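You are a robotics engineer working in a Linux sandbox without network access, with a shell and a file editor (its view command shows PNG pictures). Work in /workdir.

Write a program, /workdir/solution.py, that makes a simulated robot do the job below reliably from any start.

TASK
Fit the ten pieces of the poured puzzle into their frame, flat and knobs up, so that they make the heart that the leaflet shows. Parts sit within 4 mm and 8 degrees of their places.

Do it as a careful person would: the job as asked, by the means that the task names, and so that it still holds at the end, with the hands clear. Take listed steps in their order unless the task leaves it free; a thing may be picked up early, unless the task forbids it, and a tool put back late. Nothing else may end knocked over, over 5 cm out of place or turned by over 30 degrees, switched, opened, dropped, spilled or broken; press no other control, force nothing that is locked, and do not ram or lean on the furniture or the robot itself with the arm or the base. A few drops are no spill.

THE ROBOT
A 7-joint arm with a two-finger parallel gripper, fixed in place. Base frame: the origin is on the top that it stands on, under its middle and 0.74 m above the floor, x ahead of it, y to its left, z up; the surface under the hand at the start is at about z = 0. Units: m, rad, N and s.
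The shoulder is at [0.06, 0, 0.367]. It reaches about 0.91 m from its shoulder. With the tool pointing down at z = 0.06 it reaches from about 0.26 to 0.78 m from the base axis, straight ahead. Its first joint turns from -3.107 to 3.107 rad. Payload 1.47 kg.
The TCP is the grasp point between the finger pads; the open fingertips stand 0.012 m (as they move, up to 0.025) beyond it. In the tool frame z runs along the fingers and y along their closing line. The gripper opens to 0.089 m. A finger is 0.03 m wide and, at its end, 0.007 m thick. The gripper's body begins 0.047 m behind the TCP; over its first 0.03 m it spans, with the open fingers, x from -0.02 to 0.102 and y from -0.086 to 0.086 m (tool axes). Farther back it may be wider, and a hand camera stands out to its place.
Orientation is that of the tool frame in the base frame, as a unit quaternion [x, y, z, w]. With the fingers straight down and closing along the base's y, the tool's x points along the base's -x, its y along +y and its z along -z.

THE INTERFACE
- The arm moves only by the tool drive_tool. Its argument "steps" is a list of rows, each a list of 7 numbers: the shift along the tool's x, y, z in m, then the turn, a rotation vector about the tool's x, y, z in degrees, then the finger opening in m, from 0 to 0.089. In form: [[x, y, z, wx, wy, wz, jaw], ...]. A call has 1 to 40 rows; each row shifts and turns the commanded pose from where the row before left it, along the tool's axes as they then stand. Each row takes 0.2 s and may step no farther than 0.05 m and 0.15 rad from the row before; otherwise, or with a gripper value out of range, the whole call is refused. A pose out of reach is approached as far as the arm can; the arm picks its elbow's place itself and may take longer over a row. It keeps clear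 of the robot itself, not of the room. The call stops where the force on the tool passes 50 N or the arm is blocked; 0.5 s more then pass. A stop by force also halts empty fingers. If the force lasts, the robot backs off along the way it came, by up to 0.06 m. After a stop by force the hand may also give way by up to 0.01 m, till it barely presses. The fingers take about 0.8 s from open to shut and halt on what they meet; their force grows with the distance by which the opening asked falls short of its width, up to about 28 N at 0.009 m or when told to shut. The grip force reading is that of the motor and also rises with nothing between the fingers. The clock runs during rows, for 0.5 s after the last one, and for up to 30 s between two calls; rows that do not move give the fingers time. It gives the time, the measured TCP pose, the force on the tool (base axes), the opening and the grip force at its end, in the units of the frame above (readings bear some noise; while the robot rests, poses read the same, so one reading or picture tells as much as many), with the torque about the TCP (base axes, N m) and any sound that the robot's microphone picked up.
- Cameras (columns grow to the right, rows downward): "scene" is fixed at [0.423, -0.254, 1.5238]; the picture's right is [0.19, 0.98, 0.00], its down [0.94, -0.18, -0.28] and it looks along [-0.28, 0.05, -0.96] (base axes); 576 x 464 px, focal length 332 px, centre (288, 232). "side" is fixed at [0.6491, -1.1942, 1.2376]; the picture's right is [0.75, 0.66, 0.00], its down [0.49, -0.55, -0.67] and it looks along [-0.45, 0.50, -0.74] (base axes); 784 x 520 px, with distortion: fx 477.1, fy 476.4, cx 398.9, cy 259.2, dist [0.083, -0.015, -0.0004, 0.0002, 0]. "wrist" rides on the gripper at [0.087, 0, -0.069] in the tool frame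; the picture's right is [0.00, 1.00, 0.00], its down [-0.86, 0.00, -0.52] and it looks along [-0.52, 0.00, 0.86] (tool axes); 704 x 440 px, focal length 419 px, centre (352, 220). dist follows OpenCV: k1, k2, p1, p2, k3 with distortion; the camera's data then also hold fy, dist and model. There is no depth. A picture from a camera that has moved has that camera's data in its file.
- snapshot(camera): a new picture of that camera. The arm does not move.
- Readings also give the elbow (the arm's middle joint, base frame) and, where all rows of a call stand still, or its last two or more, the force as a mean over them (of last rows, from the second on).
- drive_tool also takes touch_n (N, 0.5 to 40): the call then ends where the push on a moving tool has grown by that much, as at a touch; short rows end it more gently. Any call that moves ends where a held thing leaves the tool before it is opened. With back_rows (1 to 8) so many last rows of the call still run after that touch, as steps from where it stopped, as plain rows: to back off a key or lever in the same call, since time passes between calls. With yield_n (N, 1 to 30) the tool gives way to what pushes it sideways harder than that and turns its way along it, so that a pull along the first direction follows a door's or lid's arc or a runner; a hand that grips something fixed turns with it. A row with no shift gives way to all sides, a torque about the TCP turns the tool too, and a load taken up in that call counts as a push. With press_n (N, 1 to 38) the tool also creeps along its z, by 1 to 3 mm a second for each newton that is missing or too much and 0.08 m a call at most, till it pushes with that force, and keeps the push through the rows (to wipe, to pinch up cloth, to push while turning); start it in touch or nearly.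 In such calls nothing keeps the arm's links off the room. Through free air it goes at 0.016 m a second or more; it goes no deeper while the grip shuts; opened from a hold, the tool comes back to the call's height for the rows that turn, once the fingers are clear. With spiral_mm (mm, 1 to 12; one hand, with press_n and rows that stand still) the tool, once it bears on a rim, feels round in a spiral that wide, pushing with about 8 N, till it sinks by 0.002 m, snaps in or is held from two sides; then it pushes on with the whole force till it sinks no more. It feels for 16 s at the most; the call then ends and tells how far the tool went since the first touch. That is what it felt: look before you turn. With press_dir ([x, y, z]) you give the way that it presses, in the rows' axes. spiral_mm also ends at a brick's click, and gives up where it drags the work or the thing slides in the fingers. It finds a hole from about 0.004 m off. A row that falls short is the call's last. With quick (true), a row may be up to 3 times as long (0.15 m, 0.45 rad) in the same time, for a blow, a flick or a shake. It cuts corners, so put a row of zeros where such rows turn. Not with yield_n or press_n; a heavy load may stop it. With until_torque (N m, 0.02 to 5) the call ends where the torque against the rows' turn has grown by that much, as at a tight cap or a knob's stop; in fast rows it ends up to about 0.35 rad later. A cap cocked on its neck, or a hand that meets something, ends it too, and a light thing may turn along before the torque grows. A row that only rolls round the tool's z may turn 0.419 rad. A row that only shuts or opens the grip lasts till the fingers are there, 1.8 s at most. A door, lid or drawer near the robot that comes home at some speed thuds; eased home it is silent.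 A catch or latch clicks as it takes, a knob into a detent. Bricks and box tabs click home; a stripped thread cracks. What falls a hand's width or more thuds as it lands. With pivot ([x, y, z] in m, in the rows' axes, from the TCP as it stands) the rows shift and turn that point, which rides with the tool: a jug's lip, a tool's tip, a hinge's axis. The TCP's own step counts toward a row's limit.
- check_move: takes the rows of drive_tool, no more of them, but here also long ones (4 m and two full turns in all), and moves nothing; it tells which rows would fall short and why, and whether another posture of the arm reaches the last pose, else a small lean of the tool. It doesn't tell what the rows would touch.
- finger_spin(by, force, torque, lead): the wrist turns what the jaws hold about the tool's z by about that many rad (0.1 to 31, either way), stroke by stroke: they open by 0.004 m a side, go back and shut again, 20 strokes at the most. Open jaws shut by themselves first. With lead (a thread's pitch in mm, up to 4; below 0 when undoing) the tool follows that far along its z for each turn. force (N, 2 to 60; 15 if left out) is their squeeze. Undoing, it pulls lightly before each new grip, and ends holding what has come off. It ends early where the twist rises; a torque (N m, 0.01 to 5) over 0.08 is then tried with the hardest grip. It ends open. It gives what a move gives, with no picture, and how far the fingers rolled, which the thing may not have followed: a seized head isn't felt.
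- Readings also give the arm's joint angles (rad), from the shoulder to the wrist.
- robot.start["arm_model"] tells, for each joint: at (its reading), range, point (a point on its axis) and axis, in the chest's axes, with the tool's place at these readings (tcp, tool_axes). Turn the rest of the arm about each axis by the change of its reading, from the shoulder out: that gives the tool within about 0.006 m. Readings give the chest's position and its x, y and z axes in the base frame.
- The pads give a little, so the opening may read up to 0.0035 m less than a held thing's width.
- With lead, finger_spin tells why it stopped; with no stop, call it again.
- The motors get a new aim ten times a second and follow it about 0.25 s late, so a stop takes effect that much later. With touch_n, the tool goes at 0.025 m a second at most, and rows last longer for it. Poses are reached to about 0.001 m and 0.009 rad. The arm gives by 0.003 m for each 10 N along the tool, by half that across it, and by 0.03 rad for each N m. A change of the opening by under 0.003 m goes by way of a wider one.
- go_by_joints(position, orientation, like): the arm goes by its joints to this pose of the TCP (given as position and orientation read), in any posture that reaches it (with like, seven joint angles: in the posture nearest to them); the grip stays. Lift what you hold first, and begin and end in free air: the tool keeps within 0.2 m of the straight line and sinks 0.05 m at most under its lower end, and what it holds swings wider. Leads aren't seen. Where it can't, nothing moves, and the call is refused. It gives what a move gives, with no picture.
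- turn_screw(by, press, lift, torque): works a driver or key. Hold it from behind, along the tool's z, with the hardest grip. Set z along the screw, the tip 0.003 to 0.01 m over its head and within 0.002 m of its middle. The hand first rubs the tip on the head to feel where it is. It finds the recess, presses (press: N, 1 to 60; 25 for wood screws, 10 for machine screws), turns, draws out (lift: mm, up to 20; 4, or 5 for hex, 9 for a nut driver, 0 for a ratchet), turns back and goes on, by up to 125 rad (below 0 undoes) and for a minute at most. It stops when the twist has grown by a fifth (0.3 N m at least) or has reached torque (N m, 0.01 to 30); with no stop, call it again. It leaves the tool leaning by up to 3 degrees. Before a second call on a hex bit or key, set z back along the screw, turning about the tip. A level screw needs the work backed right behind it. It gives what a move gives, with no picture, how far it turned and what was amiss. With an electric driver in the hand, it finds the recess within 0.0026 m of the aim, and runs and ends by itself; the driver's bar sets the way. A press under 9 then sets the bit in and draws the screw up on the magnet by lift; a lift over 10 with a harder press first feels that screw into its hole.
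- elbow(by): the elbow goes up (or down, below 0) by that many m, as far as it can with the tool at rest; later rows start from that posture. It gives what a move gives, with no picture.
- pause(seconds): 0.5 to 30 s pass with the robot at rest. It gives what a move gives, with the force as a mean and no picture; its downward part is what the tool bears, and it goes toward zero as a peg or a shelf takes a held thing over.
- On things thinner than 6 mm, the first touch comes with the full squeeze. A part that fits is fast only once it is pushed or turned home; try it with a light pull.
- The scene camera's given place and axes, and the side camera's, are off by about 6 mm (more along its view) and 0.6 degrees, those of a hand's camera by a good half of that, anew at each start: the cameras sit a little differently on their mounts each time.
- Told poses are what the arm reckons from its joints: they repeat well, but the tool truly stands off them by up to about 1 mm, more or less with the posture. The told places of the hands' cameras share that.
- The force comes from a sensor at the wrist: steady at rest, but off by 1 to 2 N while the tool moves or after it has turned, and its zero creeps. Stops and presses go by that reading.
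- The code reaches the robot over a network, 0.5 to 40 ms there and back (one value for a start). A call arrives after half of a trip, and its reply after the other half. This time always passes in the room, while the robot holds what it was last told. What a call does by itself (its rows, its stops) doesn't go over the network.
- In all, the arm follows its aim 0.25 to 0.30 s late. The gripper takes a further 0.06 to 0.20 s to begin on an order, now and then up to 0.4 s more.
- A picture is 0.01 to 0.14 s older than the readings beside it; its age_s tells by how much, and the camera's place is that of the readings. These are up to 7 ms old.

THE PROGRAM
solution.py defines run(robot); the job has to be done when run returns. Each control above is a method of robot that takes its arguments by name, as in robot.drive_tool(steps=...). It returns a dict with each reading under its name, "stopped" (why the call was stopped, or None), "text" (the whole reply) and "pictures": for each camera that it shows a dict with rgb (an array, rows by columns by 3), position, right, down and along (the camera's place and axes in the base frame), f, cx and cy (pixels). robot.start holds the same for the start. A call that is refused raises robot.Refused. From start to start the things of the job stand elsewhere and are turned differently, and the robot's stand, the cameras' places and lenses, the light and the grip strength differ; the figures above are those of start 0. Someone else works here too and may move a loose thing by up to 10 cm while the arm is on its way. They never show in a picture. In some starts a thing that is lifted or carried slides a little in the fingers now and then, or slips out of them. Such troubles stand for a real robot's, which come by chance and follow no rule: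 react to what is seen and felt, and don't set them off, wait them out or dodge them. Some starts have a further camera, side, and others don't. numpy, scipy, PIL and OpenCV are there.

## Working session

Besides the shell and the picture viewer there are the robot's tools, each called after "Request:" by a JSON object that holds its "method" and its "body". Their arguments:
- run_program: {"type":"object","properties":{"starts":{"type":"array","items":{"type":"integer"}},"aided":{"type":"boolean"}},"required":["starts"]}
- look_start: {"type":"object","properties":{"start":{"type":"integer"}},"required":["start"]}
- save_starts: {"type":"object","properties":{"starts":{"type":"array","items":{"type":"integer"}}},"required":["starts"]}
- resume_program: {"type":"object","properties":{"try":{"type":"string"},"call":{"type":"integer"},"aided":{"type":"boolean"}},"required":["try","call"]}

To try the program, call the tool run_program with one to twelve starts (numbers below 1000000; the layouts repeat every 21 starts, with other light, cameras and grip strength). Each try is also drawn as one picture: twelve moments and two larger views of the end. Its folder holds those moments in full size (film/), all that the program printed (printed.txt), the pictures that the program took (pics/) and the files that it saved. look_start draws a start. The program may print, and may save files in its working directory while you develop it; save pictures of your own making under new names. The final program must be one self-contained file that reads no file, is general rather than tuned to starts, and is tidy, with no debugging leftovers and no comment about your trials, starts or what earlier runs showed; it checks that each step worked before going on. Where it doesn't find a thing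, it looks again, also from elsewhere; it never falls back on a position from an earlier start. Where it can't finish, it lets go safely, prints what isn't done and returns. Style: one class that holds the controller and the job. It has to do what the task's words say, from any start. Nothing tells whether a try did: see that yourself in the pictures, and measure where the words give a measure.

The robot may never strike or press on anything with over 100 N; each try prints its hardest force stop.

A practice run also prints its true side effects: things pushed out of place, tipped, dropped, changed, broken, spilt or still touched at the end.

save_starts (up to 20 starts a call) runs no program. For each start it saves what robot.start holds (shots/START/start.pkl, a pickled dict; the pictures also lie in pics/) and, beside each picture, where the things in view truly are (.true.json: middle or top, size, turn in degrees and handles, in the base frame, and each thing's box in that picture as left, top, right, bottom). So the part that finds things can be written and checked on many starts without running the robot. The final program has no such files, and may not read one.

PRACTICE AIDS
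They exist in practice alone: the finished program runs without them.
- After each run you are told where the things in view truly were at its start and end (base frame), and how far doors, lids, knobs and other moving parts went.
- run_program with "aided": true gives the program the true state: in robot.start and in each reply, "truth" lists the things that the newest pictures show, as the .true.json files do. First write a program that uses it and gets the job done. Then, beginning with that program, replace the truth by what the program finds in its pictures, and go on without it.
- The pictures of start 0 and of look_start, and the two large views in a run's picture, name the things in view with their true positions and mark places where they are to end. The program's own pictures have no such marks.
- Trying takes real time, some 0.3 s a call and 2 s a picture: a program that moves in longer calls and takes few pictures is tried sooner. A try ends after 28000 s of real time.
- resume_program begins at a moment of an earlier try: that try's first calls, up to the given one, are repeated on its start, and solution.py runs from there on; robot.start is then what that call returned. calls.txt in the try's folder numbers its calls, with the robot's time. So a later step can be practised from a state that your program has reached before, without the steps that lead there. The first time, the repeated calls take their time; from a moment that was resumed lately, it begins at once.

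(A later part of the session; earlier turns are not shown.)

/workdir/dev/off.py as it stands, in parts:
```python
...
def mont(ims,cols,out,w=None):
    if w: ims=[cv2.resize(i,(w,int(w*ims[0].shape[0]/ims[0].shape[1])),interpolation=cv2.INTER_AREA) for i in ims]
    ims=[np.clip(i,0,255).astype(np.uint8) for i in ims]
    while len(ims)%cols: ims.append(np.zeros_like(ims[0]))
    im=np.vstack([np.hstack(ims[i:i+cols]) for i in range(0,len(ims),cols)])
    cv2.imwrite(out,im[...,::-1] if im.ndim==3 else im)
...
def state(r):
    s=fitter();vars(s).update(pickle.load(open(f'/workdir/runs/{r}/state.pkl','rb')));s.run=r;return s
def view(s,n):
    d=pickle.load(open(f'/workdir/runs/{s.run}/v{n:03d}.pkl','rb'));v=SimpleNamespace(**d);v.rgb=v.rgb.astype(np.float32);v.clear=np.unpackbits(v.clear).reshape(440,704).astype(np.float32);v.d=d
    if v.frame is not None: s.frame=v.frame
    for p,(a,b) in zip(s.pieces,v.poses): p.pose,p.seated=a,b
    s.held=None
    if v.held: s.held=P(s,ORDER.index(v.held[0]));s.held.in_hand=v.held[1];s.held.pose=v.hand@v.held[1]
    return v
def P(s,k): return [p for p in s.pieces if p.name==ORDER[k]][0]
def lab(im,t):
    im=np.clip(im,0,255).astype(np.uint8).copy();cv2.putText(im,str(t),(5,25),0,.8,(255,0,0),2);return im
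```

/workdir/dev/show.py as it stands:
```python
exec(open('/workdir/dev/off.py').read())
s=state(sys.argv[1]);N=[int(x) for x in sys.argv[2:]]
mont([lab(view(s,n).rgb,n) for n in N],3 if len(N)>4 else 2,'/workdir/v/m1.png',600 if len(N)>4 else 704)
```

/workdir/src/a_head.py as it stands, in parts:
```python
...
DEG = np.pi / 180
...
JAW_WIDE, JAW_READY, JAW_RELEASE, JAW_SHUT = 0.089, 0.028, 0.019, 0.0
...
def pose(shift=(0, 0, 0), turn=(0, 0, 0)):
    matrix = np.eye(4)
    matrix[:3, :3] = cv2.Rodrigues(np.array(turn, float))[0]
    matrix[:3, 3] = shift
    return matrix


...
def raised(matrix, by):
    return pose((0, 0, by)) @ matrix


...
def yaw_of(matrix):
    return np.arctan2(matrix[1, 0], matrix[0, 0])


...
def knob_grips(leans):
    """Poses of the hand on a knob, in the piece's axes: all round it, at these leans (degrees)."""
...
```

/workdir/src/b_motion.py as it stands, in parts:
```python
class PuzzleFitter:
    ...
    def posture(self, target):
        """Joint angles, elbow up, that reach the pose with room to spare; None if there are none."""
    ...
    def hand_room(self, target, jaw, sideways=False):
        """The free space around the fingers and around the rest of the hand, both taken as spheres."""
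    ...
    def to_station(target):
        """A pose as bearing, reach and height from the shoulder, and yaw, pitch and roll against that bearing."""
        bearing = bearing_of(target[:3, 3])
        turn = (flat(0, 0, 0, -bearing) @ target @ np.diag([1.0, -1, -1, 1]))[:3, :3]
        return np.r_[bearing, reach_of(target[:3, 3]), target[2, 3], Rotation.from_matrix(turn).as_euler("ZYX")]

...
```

Request:
{"method": "run_program", "body": {"starts": [2,3,4,5,6,7], "aided": true}}

```text
start 2: the program ran to its end; ended at 428 s after 249 calls; force stops 0; side effects: none; picture: runs/011_start2/film.png
truly, at the start (base frame, m): puzzle frame middle [0.417, 0.101, 0.013], turned 102.0 degrees; puzzle piece middle [0.719, 0.395, 0.012], turned 101.0 degrees; puzzle piece middle [0.639, 0.283, 0.012], turned 125.0 degrees; puzzle piece middle [0.409, 0.322, 0.012], turned 95.0 degrees; puzzle piece middle [0.149, 0.351, 0.012], turned -11.0 degrees; puzzle piece middle [0.073, 0.454, 0.012], turned -143.0 degrees; puzzle piece middle [0.162, 0.242, 0.012], turned 154.0 degrees; puzzle piece middle [0.496, 0.348, 0.012], turned 180.0 degrees; puzzle piece middle [0.597, 0.029, 0.012], turned -3.0 degrees; puzzle piece middle [0.318, 0.372, 0.012], turned -65.0 degrees; puzzle piece middle [0.612, 0.157, 0.012], turned -52.0 degrees; puzzle leaflet middle [0.389, 0.542, 0.133], turned -1.0 degrees
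truly, at the end (base frame, m): puzzle frame middle [0.417, 0.101, 0.013], turned 102.0 degrees; puzzle piece middle [0.719, 0.395, 0.012], turned 102.0 degrees; puzzle piece middle [0.639, 0.283, 0.012], turned 125.0 degrees; puzzle piece middle [0.408, 0.076, 0.032], turned 102.0 degrees; puzzle piece middle [0.474, 0.089, 0.032], turned 102.0 degrees; puzzle piece middle [0.439, 0.054, 0.032], turned 102.0 degrees; puzzle piece middle [0.408, 0.121, 0.032], turned 103.0 degrees; puzzle piece middle [0.466, 0.137, 0.032], turned 101.0 degrees; puzzle piece middle [0.597, 0.029, 0.012], turned -3.0 degrees; puzzle piece middle [0.411, 0.163, 0.032], turned 103.0 degrees; puzzle piece middle [0.612, 0.157, 0.012], turned -52.0 degrees
Stopped early: there is no free place on the table.
Not in place: left outer lobe, right outer lobe, left inner lobe, right inner lobe.
clock 428.1 calls 249 pics 82 cpu 64 tries [1, 1, 2, 2, 1, 1, 1, 0, 0, 0]

start 3: the program ran to its end; ended at 355 s after 207 calls; force stops 0; side effects: none; picture: runs/011_start3/film.png
truly, at the start (base frame, m): puzzle frame middle [0.393, -0.053, 0.013], turned -48.0 degrees; puzzle piece middle [0.458, -0.243, 0.012], turned 138.0 degrees; puzzle piece middle [0.602, -0.156, 0.012], turned -60.0 degrees; puzzle piece middle [0.219, -0.136, 0.012], turned -133.0 degrees; puzzle piece middle [0.276, 0.063, 0.012], turned 137.0 degrees; puzzle piece middle [0.24, 0.136, 0.012], turned -134.0 degrees; puzzle piece middle [0.278, 0.253, 0.012], turned 12.0 degrees; puzzle piece middle [0.415, -0.38, 0.012], turned -29.0 degrees; puzzle piece middle [0.319, -0.346, 0.012], turned 16.0 degrees; puzzle piece middle [0.204, 0.006, 0.012], turned 19.0 degrees; puzzle piece middle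 [0.626, -0.297, 0.012], turned -85.0 degrees; puzzle leaflet middle [0.578, 0.1, 0.133], turned -45.0 degrees
truly, at the end (base frame, m): puzzle frame middle [0.393, -0.053, 0.013], turned -48.0 degrees; puzzle piece middle [0.458, -0.243, 0.012], turned 138.0 degrees; puzzle piece middle [0.602, -0.156, 0.012], turned -60.0 degrees; puzzle piece middle [0.219, -0.136, 0.012], turned -133.0 degrees; puzzle piece middle [0.338, -0.072, 0.032], turned -48.0 degrees; puzzle piece middle [0.351, -0.024, 0.032], turned -49.0 degrees; puzzle piece middle [0.278, 0.253, 0.012], turned 12.0 degrees; puzzle piece middle [0.369, -0.11, 0.032], turned -48.0 degrees; puzzle piece middle [0.319, -0.346, 0.012], turned 16.0 degrees; puzzle piece middle [0.203, 0.006, 0.012], turned 17.0 degrees; puzzle piece middle [0.626, -0.297, 0.012], turned -85.0 degrees; puzzle leaflet middle [0.578, 0.1, 0.133], turned -45.0 degrees
Stopped early: there is no free place on the table.
Not in place: right flank, right middle, left middle, left outer lobe, right outer lobe, left inner lobe, right inner lobe.
clock 355.4 calls 207 pics 68 cpu 44 tries [3, 1, 2, 1, 0, 0, 0, 0, 0, 0]

start 4: the program ran to its end; ended at 337 s after 185 calls; force stops 0; side effects: none; picture: runs/011_start4/film.png
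truly, at the start (base frame, m): puzzle frame middle [0.3, 0.325, 0.013], turned 0.0 degrees; puzzle piece middle [0.632, 0.443, 0.012], turned 151.0 degrees; puzzle piece middle [0.577, 0.109, 0.012], turned -31.0 degrees; puzzle piece middle [0.173, 0.135, 0.012], turned 48.0 degrees; puzzle piece middle [0.117, 0.282, 0.012], turned -139.0 degrees; puzzle piece middle [-0.067, 0.335, 0.012], turned 174.0 degrees; puzzle piece middle [0.017, 0.501, 0.012], turned 149.0 degrees; puzzle piece middle [0.517, 0.292, 0.012], turned -36.0 degrees; puzzle piece middle [0.497, 0.202, 0.012], turned -11.0 degrees; puzzle piece middle [0.362, 0.126, 0.012], turned 16.0 degrees; puzzle piece middle [0.507, 0.407, 0.012], turned -156.0 degrees; dabbing brush middle [0.785, 0.206, 0.028], turned 0.0 degrees; bare plywood heart middle [0.796, 0.36, 0.035], turned 8.0 degrees; brush holder middle [0.805, 0.219, 0.02], turned 0.0 degrees; board rest middle [0.795, 0.365, 0.016], turned 0.0 degrees; upright stir stick middle [0.869, 0.238, 0.069], turned 0.0 degrees
truly, at the end (base frame, m): puzzle frame middle [0.3, 0.325, 0.013], turned 0.0 degrees; puzzle piece middle [0.632, 0.443, 0.012], turned 151.0 degrees; puzzle piece middle [0.577, 0.109, 0.012], turned -31.0 degrees; puzzle piece middle [0.173, 0.135, 0.012], turned 48.0 degrees; puzzle piece middle [0.278, 0.27, 0.032], turned 0.0 degrees; puzzle piece middle [0.25, 0.315, 0.032], turned 0.0 degrees; puzzle piece middle [0.322, 0.33, 0.032], turned 1.0 degrees; puzzle piece middle [0.326, 0.271, 0.032], turned 0.0 degrees; puzzle piece middle [0.497, 0.202, 0.012], turned -11.0 degrees; puzzle piece middle [0.363, 0.32, 0.032], turned 0.0 degrees; puzzle piece middle [0.507, 0.407, 0.012], turned -156.0 degrees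; puzzle leaflet middle [0.3, 0.589, 0.133], turned 0.0 degrees
Stopped early: there is no free place on the table.
Not in place: left middle, left outer lobe, right outer lobe, left inner lobe, right inner lobe.
clock 337.3 calls 185 pics 60 cpu 56 tries [1, 1, 1, 1, 1, 1, 0, 0, 0, 0]

start 5: the program ran to its end; ended at 384 s after 223 calls; force stops 0; side effects: none; picture: runs/011_start5/film.png
truly, at the start (base frame, m): puzzle frame middle [0.394, 0.343, 0.013], turned 3.0 degrees; puzzle piece middle [0.742, 0.402, 0.012], turned -13.0 degrees; puzzle piece middle [0.568, 0.346, 0.012], turned -147.0 degrees; puzzle piece middle [0.265, 0.142, 0.012], turned 42.0 degrees; puzzle piece middle [0.208, 0.401, 0.012], turned -80.0 degrees; puzzle piece middle [0.407, 0.165, 0.012], turned -113.0 degrees; puzzle piece middle [0.089, 0.356, 0.012], turned 135.0 degrees; puzzle piece middle [0.741, 0.142, 0.012], turned 6.0 degrees; puzzle piece middle [0.624, 0.259, 0.012], turned 98.0 degrees; puzzle piece middle [0.094, 0.492, 0.012], turned -163.0 degrees; puzzle piece middle [0.658, 0.408, 0.012], turned 86.0 degrees
truly, at the end (base frame, m): puzzle frame middle [0.394, 0.343, 0.013], turned 3.0 degrees; puzzle piece middle [0.742, 0.402, 0.012], turned -13.0 degrees; puzzle piece middle [0.568, 0.346, 0.012], turned -147.0 degrees; puzzle piece middle [0.371, 0.356, 0.032], turned 3.0 degrees; puzzle piece middle [0.375, 0.287, 0.032], turned 3.0 degrees; puzzle piece middle [0.345, 0.329, 0.032], turned 3.0 degrees; puzzle piece middle [0.415, 0.348, 0.032], turned 4.0 degrees; puzzle piece middle [0.423, 0.289, 0.032], turned 3.0 degrees; puzzle piece middle [0.624, 0.259, 0.012], turned 98.0 degrees; puzzle piece middle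 [0.457, 0.34, 0.032], turned 3.0 degrees; puzzle piece middle [0.658, 0.408, 0.012], turned 86.0 degrees
Stopped early: there is no free place on the table.
Not in place: left outer lobe, right outer lobe, left inner lobe, right inner lobe.
clock 384.2 calls 223 pics 73 cpu 74 tries [1, 1, 2, 1, 1, 1, 1, 0, 0, 0]

start 6: the program ran to its end; ended at 598 s after 324 calls; force stops 0; side effects: none; picture: runs/011_start6/film.png
truly, at the start (base frame, m): puzzle frame middle [0.461, 0.275, 0.013], turned 7.0 degrees; puzzle piece middle [0.669, 0.381, 0.012], turned -79.0 degrees; puzzle piece middle [0.643, 0.175, 0.012], turned 43.0 degrees; puzzle piece middle [0.259, 0.285, 0.012], turned -80.0 degrees; puzzle piece middle [0.083, 0.375, 0.012], turned -106.0 degrees; puzzle piece middle [0.325, 0.072, 0.012], turned -114.0 degrees; puzzle piece middle [0.249, 0.375, 0.012], turned 168.0 degrees; puzzle piece middle [0.646, 0.277, 0.012], turned -159.0 degrees; puzzle piece middle [0.548, 0.053, 0.012], turned 137.0 degrees; puzzle piece middle [0.127, 0.239, 0.012], turned 107.0 degrees; puzzle piece middle [0.797, 0.107, 0.012], turned 71.0 degrees
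truly, at the end (base frame, m): puzzle frame middle [0.461, 0.275, 0.013], turned 7.0 degrees; puzzle piece middle [0.669, 0.381, 0.012], turned -79.0 degrees; puzzle piece middle [0.643, 0.175, 0.012], turned 43.0 degrees; puzzle piece middle [0.437, 0.288, 0.032], turned 7.0 degrees; puzzle piece middle [0.444, 0.219, 0.032], turned 7.0 degrees; puzzle piece middle [0.413, 0.258, 0.032], turned 6.0 degrees; puzzle piece middle [0.482, 0.282, 0.032], turned 7.0 degrees; puzzle piece middle [0.493, 0.223, 0.032], turned 6.0 degrees; puzzle piece middle [0.548, 0.053, 0.012], turned 137.0 degrees; puzzle piece middle [0.127, 0.239, 0.012], turned 107.0 degrees; puzzle piece middle [0.797, 0.107, 0.012], turned 71.0 degrees
Stopped early: there is no free place on the table.
Not in place: right flank, left outer lobe, right outer lobe, left inner lobe, right inner lobe.
clock 598.0 calls 324 pics 112 cpu 108 tries [2, 1, 2, 10, 1, 1, 1, 0, 0, 0]

start 7: the program ran to its end; ended at 292 s after 148 calls; force stops 0; side effects: none; picture: runs/011_start7/film.png
truly, at the start (base frame, m): puzzle frame middle [0.379, -0.098, 0.013], turned -46.0 degrees; puzzle piece middle [0.443, -0.28, 0.012], turned 66.0 degrees; puzzle piece middle [0.543, -0.212, 0.012], turned -120.0 degrees; puzzle piece middle [0.557, -0.04, 0.012], turned 101.0 degrees; puzzle piece middle [0.233, 0.143, 0.012], turned -139.0 degrees; puzzle piece middle [0.295, 0.338, 0.012], turned 77.0 degrees; puzzle piece middle [0.214, 0.248, 0.012], turned 135.0 degrees; puzzle piece middle [0.687, -0.208, 0.012], turned 60.0 degrees; puzzle piece middle [0.314, 0.083, 0.012], turned -3.0 degrees; puzzle piece middle [0.172, 0.054, 0.012], turned 46.0 degrees; puzzle piece middle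 [0.545, -0.378, 0.012], turned -111.0 degrees
truly, at the end (base frame, m): puzzle frame middle [0.379, -0.098, 0.013], turned -46.0 degrees; puzzle piece middle [0.443, -0.28, 0.012], turned 66.0 degrees; puzzle piece middle [0.543, -0.212, 0.012], turned -120.0 degrees; puzzle piece middle [0.557, -0.04, 0.012], turned 101.0 degrees; puzzle piece middle [0.324, -0.12, 0.032], turned -46.0 degrees; puzzle piece middle [0.337, -0.07, 0.032], turned -46.0 degrees; puzzle piece middle [0.214, 0.248, 0.012], turned 135.0 degrees; puzzle piece middle [0.358, -0.155, 0.032], turned -46.0 degrees; puzzle piece middle [0.314, 0.083, 0.012], turned -3.0 degrees; puzzle piece middle [0.171, 0.054, 0.012], turned 46.0 degrees; puzzle piece middle [0.545, -0.378, 0.012], turned -111.0 degrees; puzzle leaflet middle [0.59, 0.164, 0.133], turned -46.0 degrees
Stopped early: there is no free place on the table.
Not in place: right flank, right middle, left middle, left outer lobe, right outer lobe, left inner lobe, right inner lobe.
clock 292.3 calls 148 pics 48 cpu 48 tries [1, 1, 1, 1, 0, 0, 0, 0, 0, 0]
```

```bash
cd /workdir; for n in 2 3 4 5 6 7; do echo == $n; grep -E "left the tool|SHORT|REFUSED|^locate|has_slid -> True|check_seat.*False" runs/011_start$n/log.txt | cut -c1-170 | head -12; grep -c "NO ROUTE" runs/011_start$n/log.txt;  grep -m3 "NO ROUTE" runs/011_start$n/log.txt; grep "lower" runs/011_start$n/log.txt | awk '{printf "%s ",$NF}'; echo; done
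```

```text
== 2
    has_slid -> True 
locate <p8> [320.65 377.09   8.  ] @call165
locate -> True (224.9 391.1 8.0 y-57.5 t0.0)
0
-0.0006 -0.0002 -0.0014 0.0001 -0.0006 0.0007 -0.0007 
== 3
    has_slid -> True 
    has_slid -> True 
    has_slid -> True 
      has_slid -> True 
0
0.0023 0.0027 0.0015 -0.0015 0.0020 -0.0011 
== 4
0
0.0002 -0.0000 -0.0009 -0.0004 -0.0008 
== 5
    has_slid -> True 
0
0.0006 0.0000 -0.0001 -0.0005 0.0003 -0.0001 0.0009 
== 6
    has_slid -> True 
    has_slid -> True 
    has_slid -> True 
locate <p8> [123.71 234.02   8.  ] @call173
locate -> True (124.2 234.4 8.0 y105.9 t0.0)
locate <p8> [124.18 234.44   8.  ] @call183
locate -> True (124.1 234.7 8.0 y106.0 t0.0)
locate <p8> [124.14 234.68   8.  ] @call193
locate -> True (124.1 234.3 8.0 y105.9 t0.0)
locate <p8> [124.09 234.35   8.  ] @call203
locate -> True (124.1 234.7 8.0 y106.0 t0.0)
locate <p8> [124.14 234.68   8.  ] @call213
0
0.0035 0.0005 -0.0001 -0.0002 -0.0008 -0.0013 -0.0001 
== 7
0
0.0007 -0.0008 0.0002 
```

```bash
cd /workdir && for n in 2 3 4 5 7; do echo == $n; tail -12 runs/011_start$n/log.txt | cut -c1-170; done; echo; grep -A25 -m1 "^advance <p8>" runs/011_start6/log.txt | cut -c1-170; cat > t.py <<'E'
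exec(open('dev/off.py').read())
for n in (2,3,4,5,7):
    s=state(f'011_start{n}');print(len(s.table_spots))
E
python3 t.py
```

```text
== 2
  check_seat #79 <p8> -> True [-0.3  -0.34 -0.43 -0.02  0.25 23.28]
  check_seat #79 <p5> -> True [ 0.5   0.46  0.06  0.49  0.53 26.42]
  check_seat #79 <p2> -> True [-1.34 -0.58 -0.38 -0.55 -0.31  5.66]
inspect -> None 
advance <p0> @call237
  pick <p0> (-0.7 2.8 30.9 y-75.0 t24.0) @call237
    follow_marbling [#80] <p0> s=0.98 [-0.94 -0.55  0.37  0.05  0.07 -2.37]
    fit_piece #80 <p0> s=0.91 [ 0.02 -0.14 -0.1  -0.11 -0.02  0.95]
    fit_piece #81 <p0> s=0.87 [-0.11  0.04 -0.01 -0.01 -0.01 -0.41]
  pick -> True [-10.21   0.1   29.16]
  park [(0.0 0.0 27.0 y-105.0 t0.0) (0.0 0.0 27.0 y-120.0 t0.0)..22] @call244
STOP call245 stopped in row 21: the force on the tool changed by as much as was asked; the commanded pose now lies on the row's line, as far along as the tool got [0.7199
== 3
  check_seat #65 <p3> -> True [-0.06 -0.04 -0.02  1.28  0.44 -7.16]
  check_seat #65 <p6> -> True [ 0.39 -1.1  -0.43 -0.95  0.53  0.94]
  check_seat #65 <p4> -> True [-0.67 -1.24 -0.73 -0.04 -0.17 -8.19]
inspect -> None 
advance <p8> @call196
  pick <p8> (2.8 -0.7 30.9 y-15.0 t24.0) @call196
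    follow_marbling [#66] <p8> s=0.98 [ 0.47 -0.52 -0.42  0.04 -0.33  0.19]
    fit_piece #66 <p8> s=0.86 [-0.3   0.14 -0.3  -0.35 -0.34 -0.67]
    fit_piece #67 <p8> s=0.82 [-0.69  0.57  0.08 -0.15  0.05 -0.4 ]
  pick -> True [ 9.96 -0.37 29.96]
  park [(0.0 0.0 27.0 y30.0 t0.0) (0.0 0.0 27.0 y15.0 t0.0)..21] @call203
STOP call204 stopped in row 20: the force on the tool changed by as much as was asked; the commanded pose now lies on the row's line, as far along as the tool got [0.201,
== 4
  check_seat #57 <p4> -> True [-0.43  0.27 -0.53  0.44 -0.07  4.63]
  check_seat #57 <p8> -> True [ 1.06  0.03 -0.21 -0.08  0.32 -0.2 ]
  check_seat #57 <p5> -> True [ 0.95 -0.63  0.02  0.25 -0.48 15.41]
inspect -> None 
advance <p2> @call173
  pick <p2> (1.1 -0.3 29.6 y-15.0 t12.0) @call173
    follow_marbling [#58] <p2> s=0.94 [-0.24 -0.2  -0.07  0.29 -0.2  -0.02]
    fit_piece #58 <p2> s=0.89 [ 0.15  0.04 -0.25  0.08 -0.39  4.83]
    fit_piece #59 <p2> s=0.78 [ -0.67  -0.1   -0.    -0.21  -0.13 -14.08]
  pick -> True [ 4.17  0.28 29.36]
  park [(0.0 0.0 27.0 y60.0 t0.0) (0.0 0.0 27.0 y45.0 t0.0)..21] @call180
STOP call181 stopped in row 20: the force on the tool changed by as much as was asked; the commanded pose now lies on the row's line, as far along as the tool got [0.1785
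== 5
  check_seat #70 <p8> -> True [  0.16  -1.28  -0.11   0.08   0.09 -14.2 ]
  check_seat #70 <p5> -> True [ 0.05 -1.51 -0.15  0.22 -0.38 11.81]
  check_seat #70 <p2> -> True [-0.7  -1.03 -0.3  -0.21 -0.11 -1.05]
inspect -> None 
advance <p0> @call212
  pick <p0> (-2.0 -2.0 30.9 y45.0 t24.0) @call212
    follow_marbling [#71] <p0> s=0.97 [-0.05 -0.17  0.25 -0.19  0.09 -1.2 ]
    fit_piece #71 <p0> s=0.91 [ 0.07  0.04 -0.03 -0.32  0.11  0.22]
    fit_piece #72 <p0> s=0.92 [ 0.03  0.26  0.01 -0.05  0.03 -4.74]
  pick -> True [-10.65  -0.16  29.15]
  park [(0.0 0.0 27.0 y75.0 t0.0) (0.0 0.0 27.0 y90.0 t0.0)..22] @call219
STOP call220 stopped in row 20: the force on the tool changed by as much as was asked; the commanded pose now lies on the row's line, as far along as the tool got [0.7374
== 7
  check_seat #45 <p3> -> True [ 0.19 -1.44 -0.06  0.58  0.46  1.19]
  check_seat #45 <p6> -> True [ 0.02 -1.25 -0.18 -0.39 -0.47 -2.22]
  check_seat #45 <p4> -> True [-0.27 -0.7  -0.36  0.63 -0.65 -9.43]
inspect -> None 
advance <p8> @call136
  pick <p8> (2.8 -0.7 30.9 y-15.0 t24.0) @call136
    follow_marbling [#46] <p8> s=0.98 [-0.35 -0.26 -0.4  -0.3  -0.44  0.56]
    fit_piece #46 <p8> s=0.83 [-0.14  0.05 -0.14 -0.36 -1.06 -0.84]
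    fit_piece #47 <p8> s=0.81 [-0.27  0.8   0.11  0.11 -0.04  4.51]
  pick -> True [ 9.31 -0.7  29.59]
  park [(0.0 0.0 27.0 y30.0 t0.0) (0.0 0.0 27.0 y15.0 t0.0)..22] @call144
STOP call145 stopped in row 20: the force on the tool changed by as much as was asked; the commanded pose now lies on the row's line, as far along as the tool got [0.1684

advance <p8> @call173
advance -> False 
locate <p8> [123.71 234.02   8.  ] @call173
  search_marbling #57 <p8> [123.71 234.02   8.  ] 0.1500 -> (123.7 234.5 7.5 y105.6 t1.8)s=0.87 
  measure_closely <p8> [123.73 234.54   7.45] @call176
    search_marbling #58 <p8> [123.73 234.54   7.45] 0.0300 -> (123.8 233.4 6.9 y105.9 t0.2)s=0.99 
    follow_marbling [#58] <p8> s=0.99 [-0.    0.   -0.    0.02 -0.01 -0.02]
    search_marbling #59 <p8> [123.73 234.54   7.45] 0.0300 -> (124.2 234.4 8.0 y105.9 t0.4)s=0.89 
    follow_marbling [#58 #59] <p8> s=0.94 [  0.01   0.01   0.05 -10.38   0.77   0.94]
  measure_closely -> True (124.2 234.4 8.0 y105.9 t0.0)
locate -> True (124.2 234.4 8.0 y105.9 t0.0)
inspect @call180
  fit_frame #60 s=0.99 [-0.06 -0.09  0.09  0.86  0.44  0.34]
  check_seat #60 <p3> -> True [-0.75 -0.02 -0.13  0.57  0.35 -1.52]
  check_seat #60 <p6> -> True [ -0.36  -1.17  -0.21  -0.27   0.03 -11.42]
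  check_seat #60 <p4> -> True [-0.6  -0.54 -0.3  -0.25 -1.19 -4.2 ]
inspect -> None 
advance <p8> @call183
advance -> False 
locate <p8> [124.18 234.44   8.  ] @call183
  search_marbling #61 <p8> [124.18 234.44   8.  ] 0.1500 -> (123.7 234.5 7.3 y105.6 t1.6)s=0.87 
  measure_closely <p8> [123.66 234.52   7.33] @call186
    search_marbling #62 <p8> [123.66 234.52   7.33] 0.0300 -> (123.7 233.7 6.9 y106.0 t0.1)s=0.99 
    follow_marbling [#62] <p8> s=0.99 [ 0.   -0.    0.   -0.05  0.01  0.  ]
    search_marbling #63 <p8> [123.66 234.52   7.33] 0.0300 -> (124.2 234.6 8.0 y105.9 t0.4)s=0.89 
    follow_marbling [#62 #63] <p8> s=0.93 [ 0.06  0.08  0.02 -9.55  4.04  1.96]
976
1165
820
891
1152
```

```bash
cd /workdir && python3 dev/show.py 011_start6 57 58 59 8; cat > t.py <<'E'
exec(open('dev/off.py').read())
s=state('011_start6');p=P(s,8);print(p.pose[:3,3])
for lean in (0,12,-12,24,-24,34,-34):
    o=[]
    for g in knob_grips((lean,)):
        h=p.pose@g;st=s.to_station(h)
        a,b=s.hand_room(h,JAW_RELEASE),s.hand_room(raised(h,.054),JAW_RELEASE)
        o.append((round(min(a[1],b[1])*1e3,1),round(yaw_of(h)/DEG),np.array([*a,*b])*1e3,s.posture(h) is not None,s.posture(raised(h,.054)) is not None))
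    print(lean);[print('  ',*x) for x in sorted(o,key=lambda x:-x[2][1])[:5]]
E
python3 t.py
```

```text
[0.12 0.23 0.01]
0
   -8.7 46 [ 2.44 -7.46 -4.   -8.73] True True
   -7.5 61 [ 1.93 -7.46 -4.   -7.08] True True
   -7.5 76 [ 2.44 -7.46 -3.77 -3.59] True True
   -8.2 91 [ 3.56 -8.17 -1.17 -2.09] True True
   -15.4 31 [  3.56 -15.4   -4.    -9.  ] True True
12
   2.6 -89 [ 2.88  2.61 -4.    3.74] False False
   0.4 -104 [ 2.33  0.39 -4.    1.64] False False
   -4.1 -119 [ 2.36 -4.07 -4.   -2.5 ] False False
   -6.4 -74 [ 4.   -6.4  -4.   -1.55] False False
   -7.3 -134 [ 2.33 -7.32 -4.   -5.4 ] False False
-12
   2.6 91 [ 2.88  2.61 -4.    3.74] True True
   0.4 76 [ 2.33  0.39 -4.    1.64] True True
   -4.1 61 [ 2.36 -4.07 -4.   -2.5 ] True True
   -6.4 106 [ 4.   -6.4  -4.   -1.55] True True
   -7.3 46 [ 2.33 -7.32 -4.   -5.4 ] True True
24
   8.2 -89 [ 3.    8.16 -4.    9.03] False False
   5.5 -104 [ 2.86  5.5  -4.    6.46] False False
   1.8 -74 [ 4.    1.85 -4.    2.96] False False
   0.6 -119 [ 3.42  0.58 -4.    1.76] False False
   -3.8 -134 [ 2.86 -3.81 -4.   -2.34] False False
-24
   8.2 91 [ 3.    8.16 -4.    9.03] True True
   5.5 76 [ 2.86  5.5  -4.    6.46] True True
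   1.8 106 [ 4.    1.85 -4.    2.96] True True
   0.6 61 [ 3.42  0.58 -4.    1.76] True True
   -3.8 46 [ 2.86 -3.81 -4.   -2.34] True True
34
   15.6 -89 [ 2.93 16.07 -3.59 15.63] False False
   12.7 -104 [ 2.68 13.13 -4.   12.65] False False
   8.8 -74 [ 4.    9.31 -4.    8.77] False False
   7.5 -119 [ 3.38  8.08 -4.    7.53] False False
   2.5 -134 [ 2.68  3.22 -4.    2.55] False False
-34
   15.6 91 [ 2.93 16.07 -3.59 15.63] True True
   12.7 76 [ 2.68 13.13 -4.   12.65] True True
   8.8 106 [ 4.    9.31 -4.    8.77] True True
   7.5 61 [ 3.38  8.08 -4.    7.53] True True
   2.5 46 [ 2.68  3.22 -4.    2.55] True True
```

View /workdir/v/m1.png

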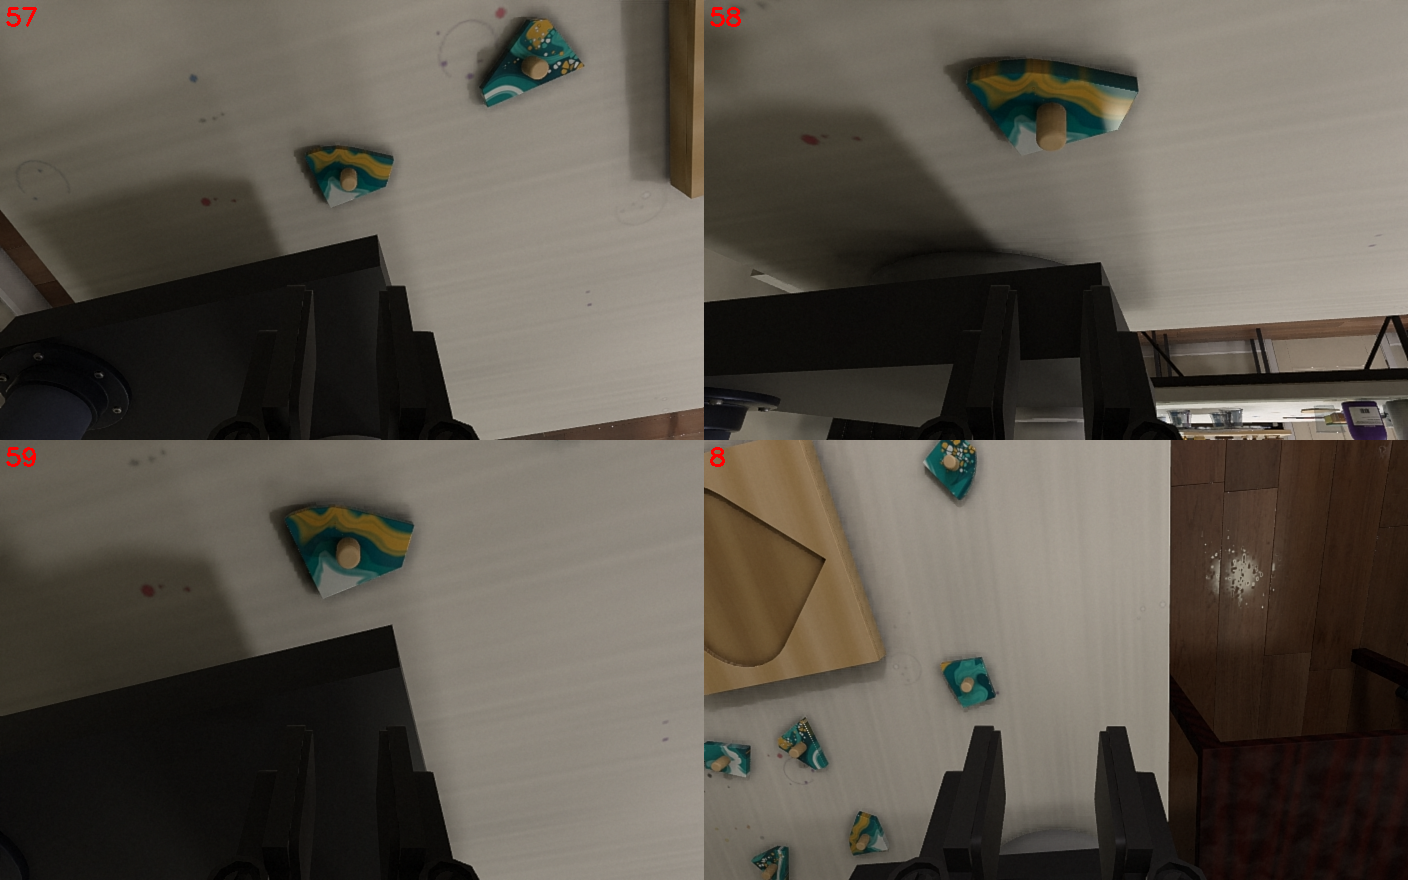

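```bash
cd /workdir && for n in 2 3 4 5 6 7; do echo == $n; grep -B2 "has_slid -> True" runs/011_start$n/log.txt | grep follow | cut -c1-150; done; cat runs/011_start*/log.txt | grep -B1 "has_slid -> False" | grep follow | sed 's/.*s=//; s/[][]/ /g' > /tmp/a.txt; python3 -c "
import numpy as np;np.set_printoptions(precision=2,suppress=True)
a=np.loadtxt('/tmp/a.txt');print(len(a),np.percentile(a[:,0],[0,5,50]),np.percentile(abs(a[:,1:]),[50,95,100],axis=0))"; grep -h "fit_frame" runs/011_start*/log.txt | sed 's/.*s=//' | sort | head -5;  grep -h "fit_piece" runs/011_start*/log.txt | sed 's/.*s=//' | sort | head -5; grep -h name_piece runs/011*/log.txt | wc -l; grep -h "calibrate ->" runs/011*/log.txt
```

```text
== 2
      follow_marbling [#43] <p4> s=0.67 [  0.6    0.21   0.1    0.32  -0.15 -45.38]
      follow_marbling [#43] <p4> s=0.67 [  0.56   0.48  -0.15  23.23  -2.41 -37.89]
== 3
      follow_marbling [#27] <p3> s=0.77 [ 0.84 -1.45 -0.65 -0.43  0.11 24.6 ]
      follow_marbling [#27] <p3> s=0.79 [ 0.17 -0.54 -2.06 -5.22 20.27 21.33]
      follow_marbling [#28] <p3> s=0.78 [ 0.94 -1.1  -0.5  -0.32  0.1  -7.14]
      follow_marbling [#28] <p3> s=0.79 [ 0.43 -0.32 -1.75 -5.09  4.97 -7.35]
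      follow_marbling [#32] <p3> s=0.88 [ 2.45 -2.31 -0.88 -0.52 -0.02 13.62]
      follow_marbling [#32] <p3> s=0.94 [  1.33  -1.6   -3.26 -32.58  -6.13  25.83]
        follow_marbling [#54] <p4> s=0.50 [  0.17   0.78   0.17   0.22  -0.6  -12.83]
        follow_marbling [#54] <p4> s=0.53 [   0.95    0.51   -0.42   25.33 -127.23   35.03]
== 4
== 5
      follow_marbling [#39] <p4> s=0.44 [  0.04   0.53  -0.09  -0.32  -0.56 -36.71]
      follow_marbling [#39] <p4> s=0.43 [  0.12   0.02  -0.92 -21.01 -30.42 -27.64]
== 6
      follow_marbling [#27] <p3> s=0.85 [ 0.02 -0.26  0.03 -0.09 -0.24 58.31]
      follow_marbling [#27] <p3> s=0.86 [  0.68  -1.51   2.23  27.53 -57.14  37.4 ]
      follow_marbling [#47] <p4> s=0.67 [ -0.19   0.31  -0.21  -0.22  -0.33 -55.55]
      follow_marbling [#47] <p4> s=0.65 [ -0.21   0.57  -0.19 -12.01 -22.11 -49.79]
      follow_marbling [#48] <p4> s=0.73 [  0.54   0.23  -2.36   0.74   0.9  -32.1 ]
      follow_marbling [#48] <p4> s=0.79 [  0.16  -0.48  -3.69  21.1   12.35 -41.16]
== 7
94 [0.52 0.64 0.87] [[ 0.08  0.1   0.13  0.14  0.16  4.22]
 [ 0.23  0.41  0.41  0.42  0.48 15.95]
 [ 0.28  0.67  0.65  0.51  1.08 23.54]]
0.78 [ 0.6   0.17  0.56 -0.16  2.32  0.1 ]
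0.84 [ 0.26 -0.18  0.17  2.71 -0.38 -0.48]
0.84 [-0.32  0.49  0.13  2.48 -0.45 -6.74]
0.85 [-0.02 -0.01  0.13  2.54 -0.42  0.27]
0.85 [-0.13  0.06  0.15  2.3  -0.48 -0.37]
0.00 [ 0.  0.  0.  0.  0. -0.]
0.71 [ -0.46   0.1   -0.    -0.     0.02 -13.51]
0.74 [-0.19 -0.06 -0.   -0.11 -0.06  2.8 ]
0.77 [  0.01   0.22  -0.02   0.02   0.01 -13.18]
0.77 [ 0.22 -0.5   0.01  0.09  0.07  3.21]
60
  calibrate -> True [-1.89  0.04  1.69 -1.96 -2.38 -0.35]
  calibrate -> True [ 1.31 -0.35 -8.98 -1.29 -0.34 -0.42]
  calibrate -> True [ 1.68 -1.56 -4.73 -2.19 -4.17 -2.82]
  calibrate -> True [-1.14  0.71  3.64 -3.05 -5.89 -2.74]
  calibrate -> True [ 1.74 -3.93 -0.37  6.05  1.63  0.63]
  calibrate -> True [-0.47 -1.07 -3.65 -2.64 -0.54 -0.29]
```

```bash
cd /workdir && grep -h -B3 -A3 "fit_piece.*s=0.00" runs/011*/log.txt | cut -c1-150; cat > t.py <<'E'
exec(open('dev/off.py').read())
ims=[]
for r,a,b in ((2,42,43),(5,38,39),(6,46,47),(6,26,27),(3,52,54),(3,26,27)):
    s=state(f'011_start{r}');A,B=view(s,a).rgb,view(s,b).rgb
    c=lambda X:cv2.resize(X[170:370,202:502]*1.4,None,fx=2,fy=2,interpolation=cv2.INTER_CUBIC)
    g=lambda X:np.linalg.norm(np.dstack([cv2.Sobel(np.log(cv2.GaussianBlur(c(X),(0,0),1.5).clip(0)+20),-1,*d) for d in((1,0),(0,1))]),axis=2)*400
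    ims+=[lab(c(A),f'{r}:{a}'),lab(c(B),b),np.dstack([g(A),g(B),g(B)])]
mont(ims[:12],3,'v/m1.png')
E
python3 t.py
```

```text
advance <p8> @call162
  pick <p8> (0.0 0.0 27.0 y-150.0 t0.0) @call162
    follow_marbling [#55] <p8> s=0.01 [ 0.93  0.07 -0.01 -0.08 -0.05  5.  ]
    fit_piece #55 <p8> s=0.00 [ 0.  0.  0.  0.  0. -0.]
  pick -> False 
advance -> False 
locate <p8> [320.65 377.09   8.  ] @call165
```

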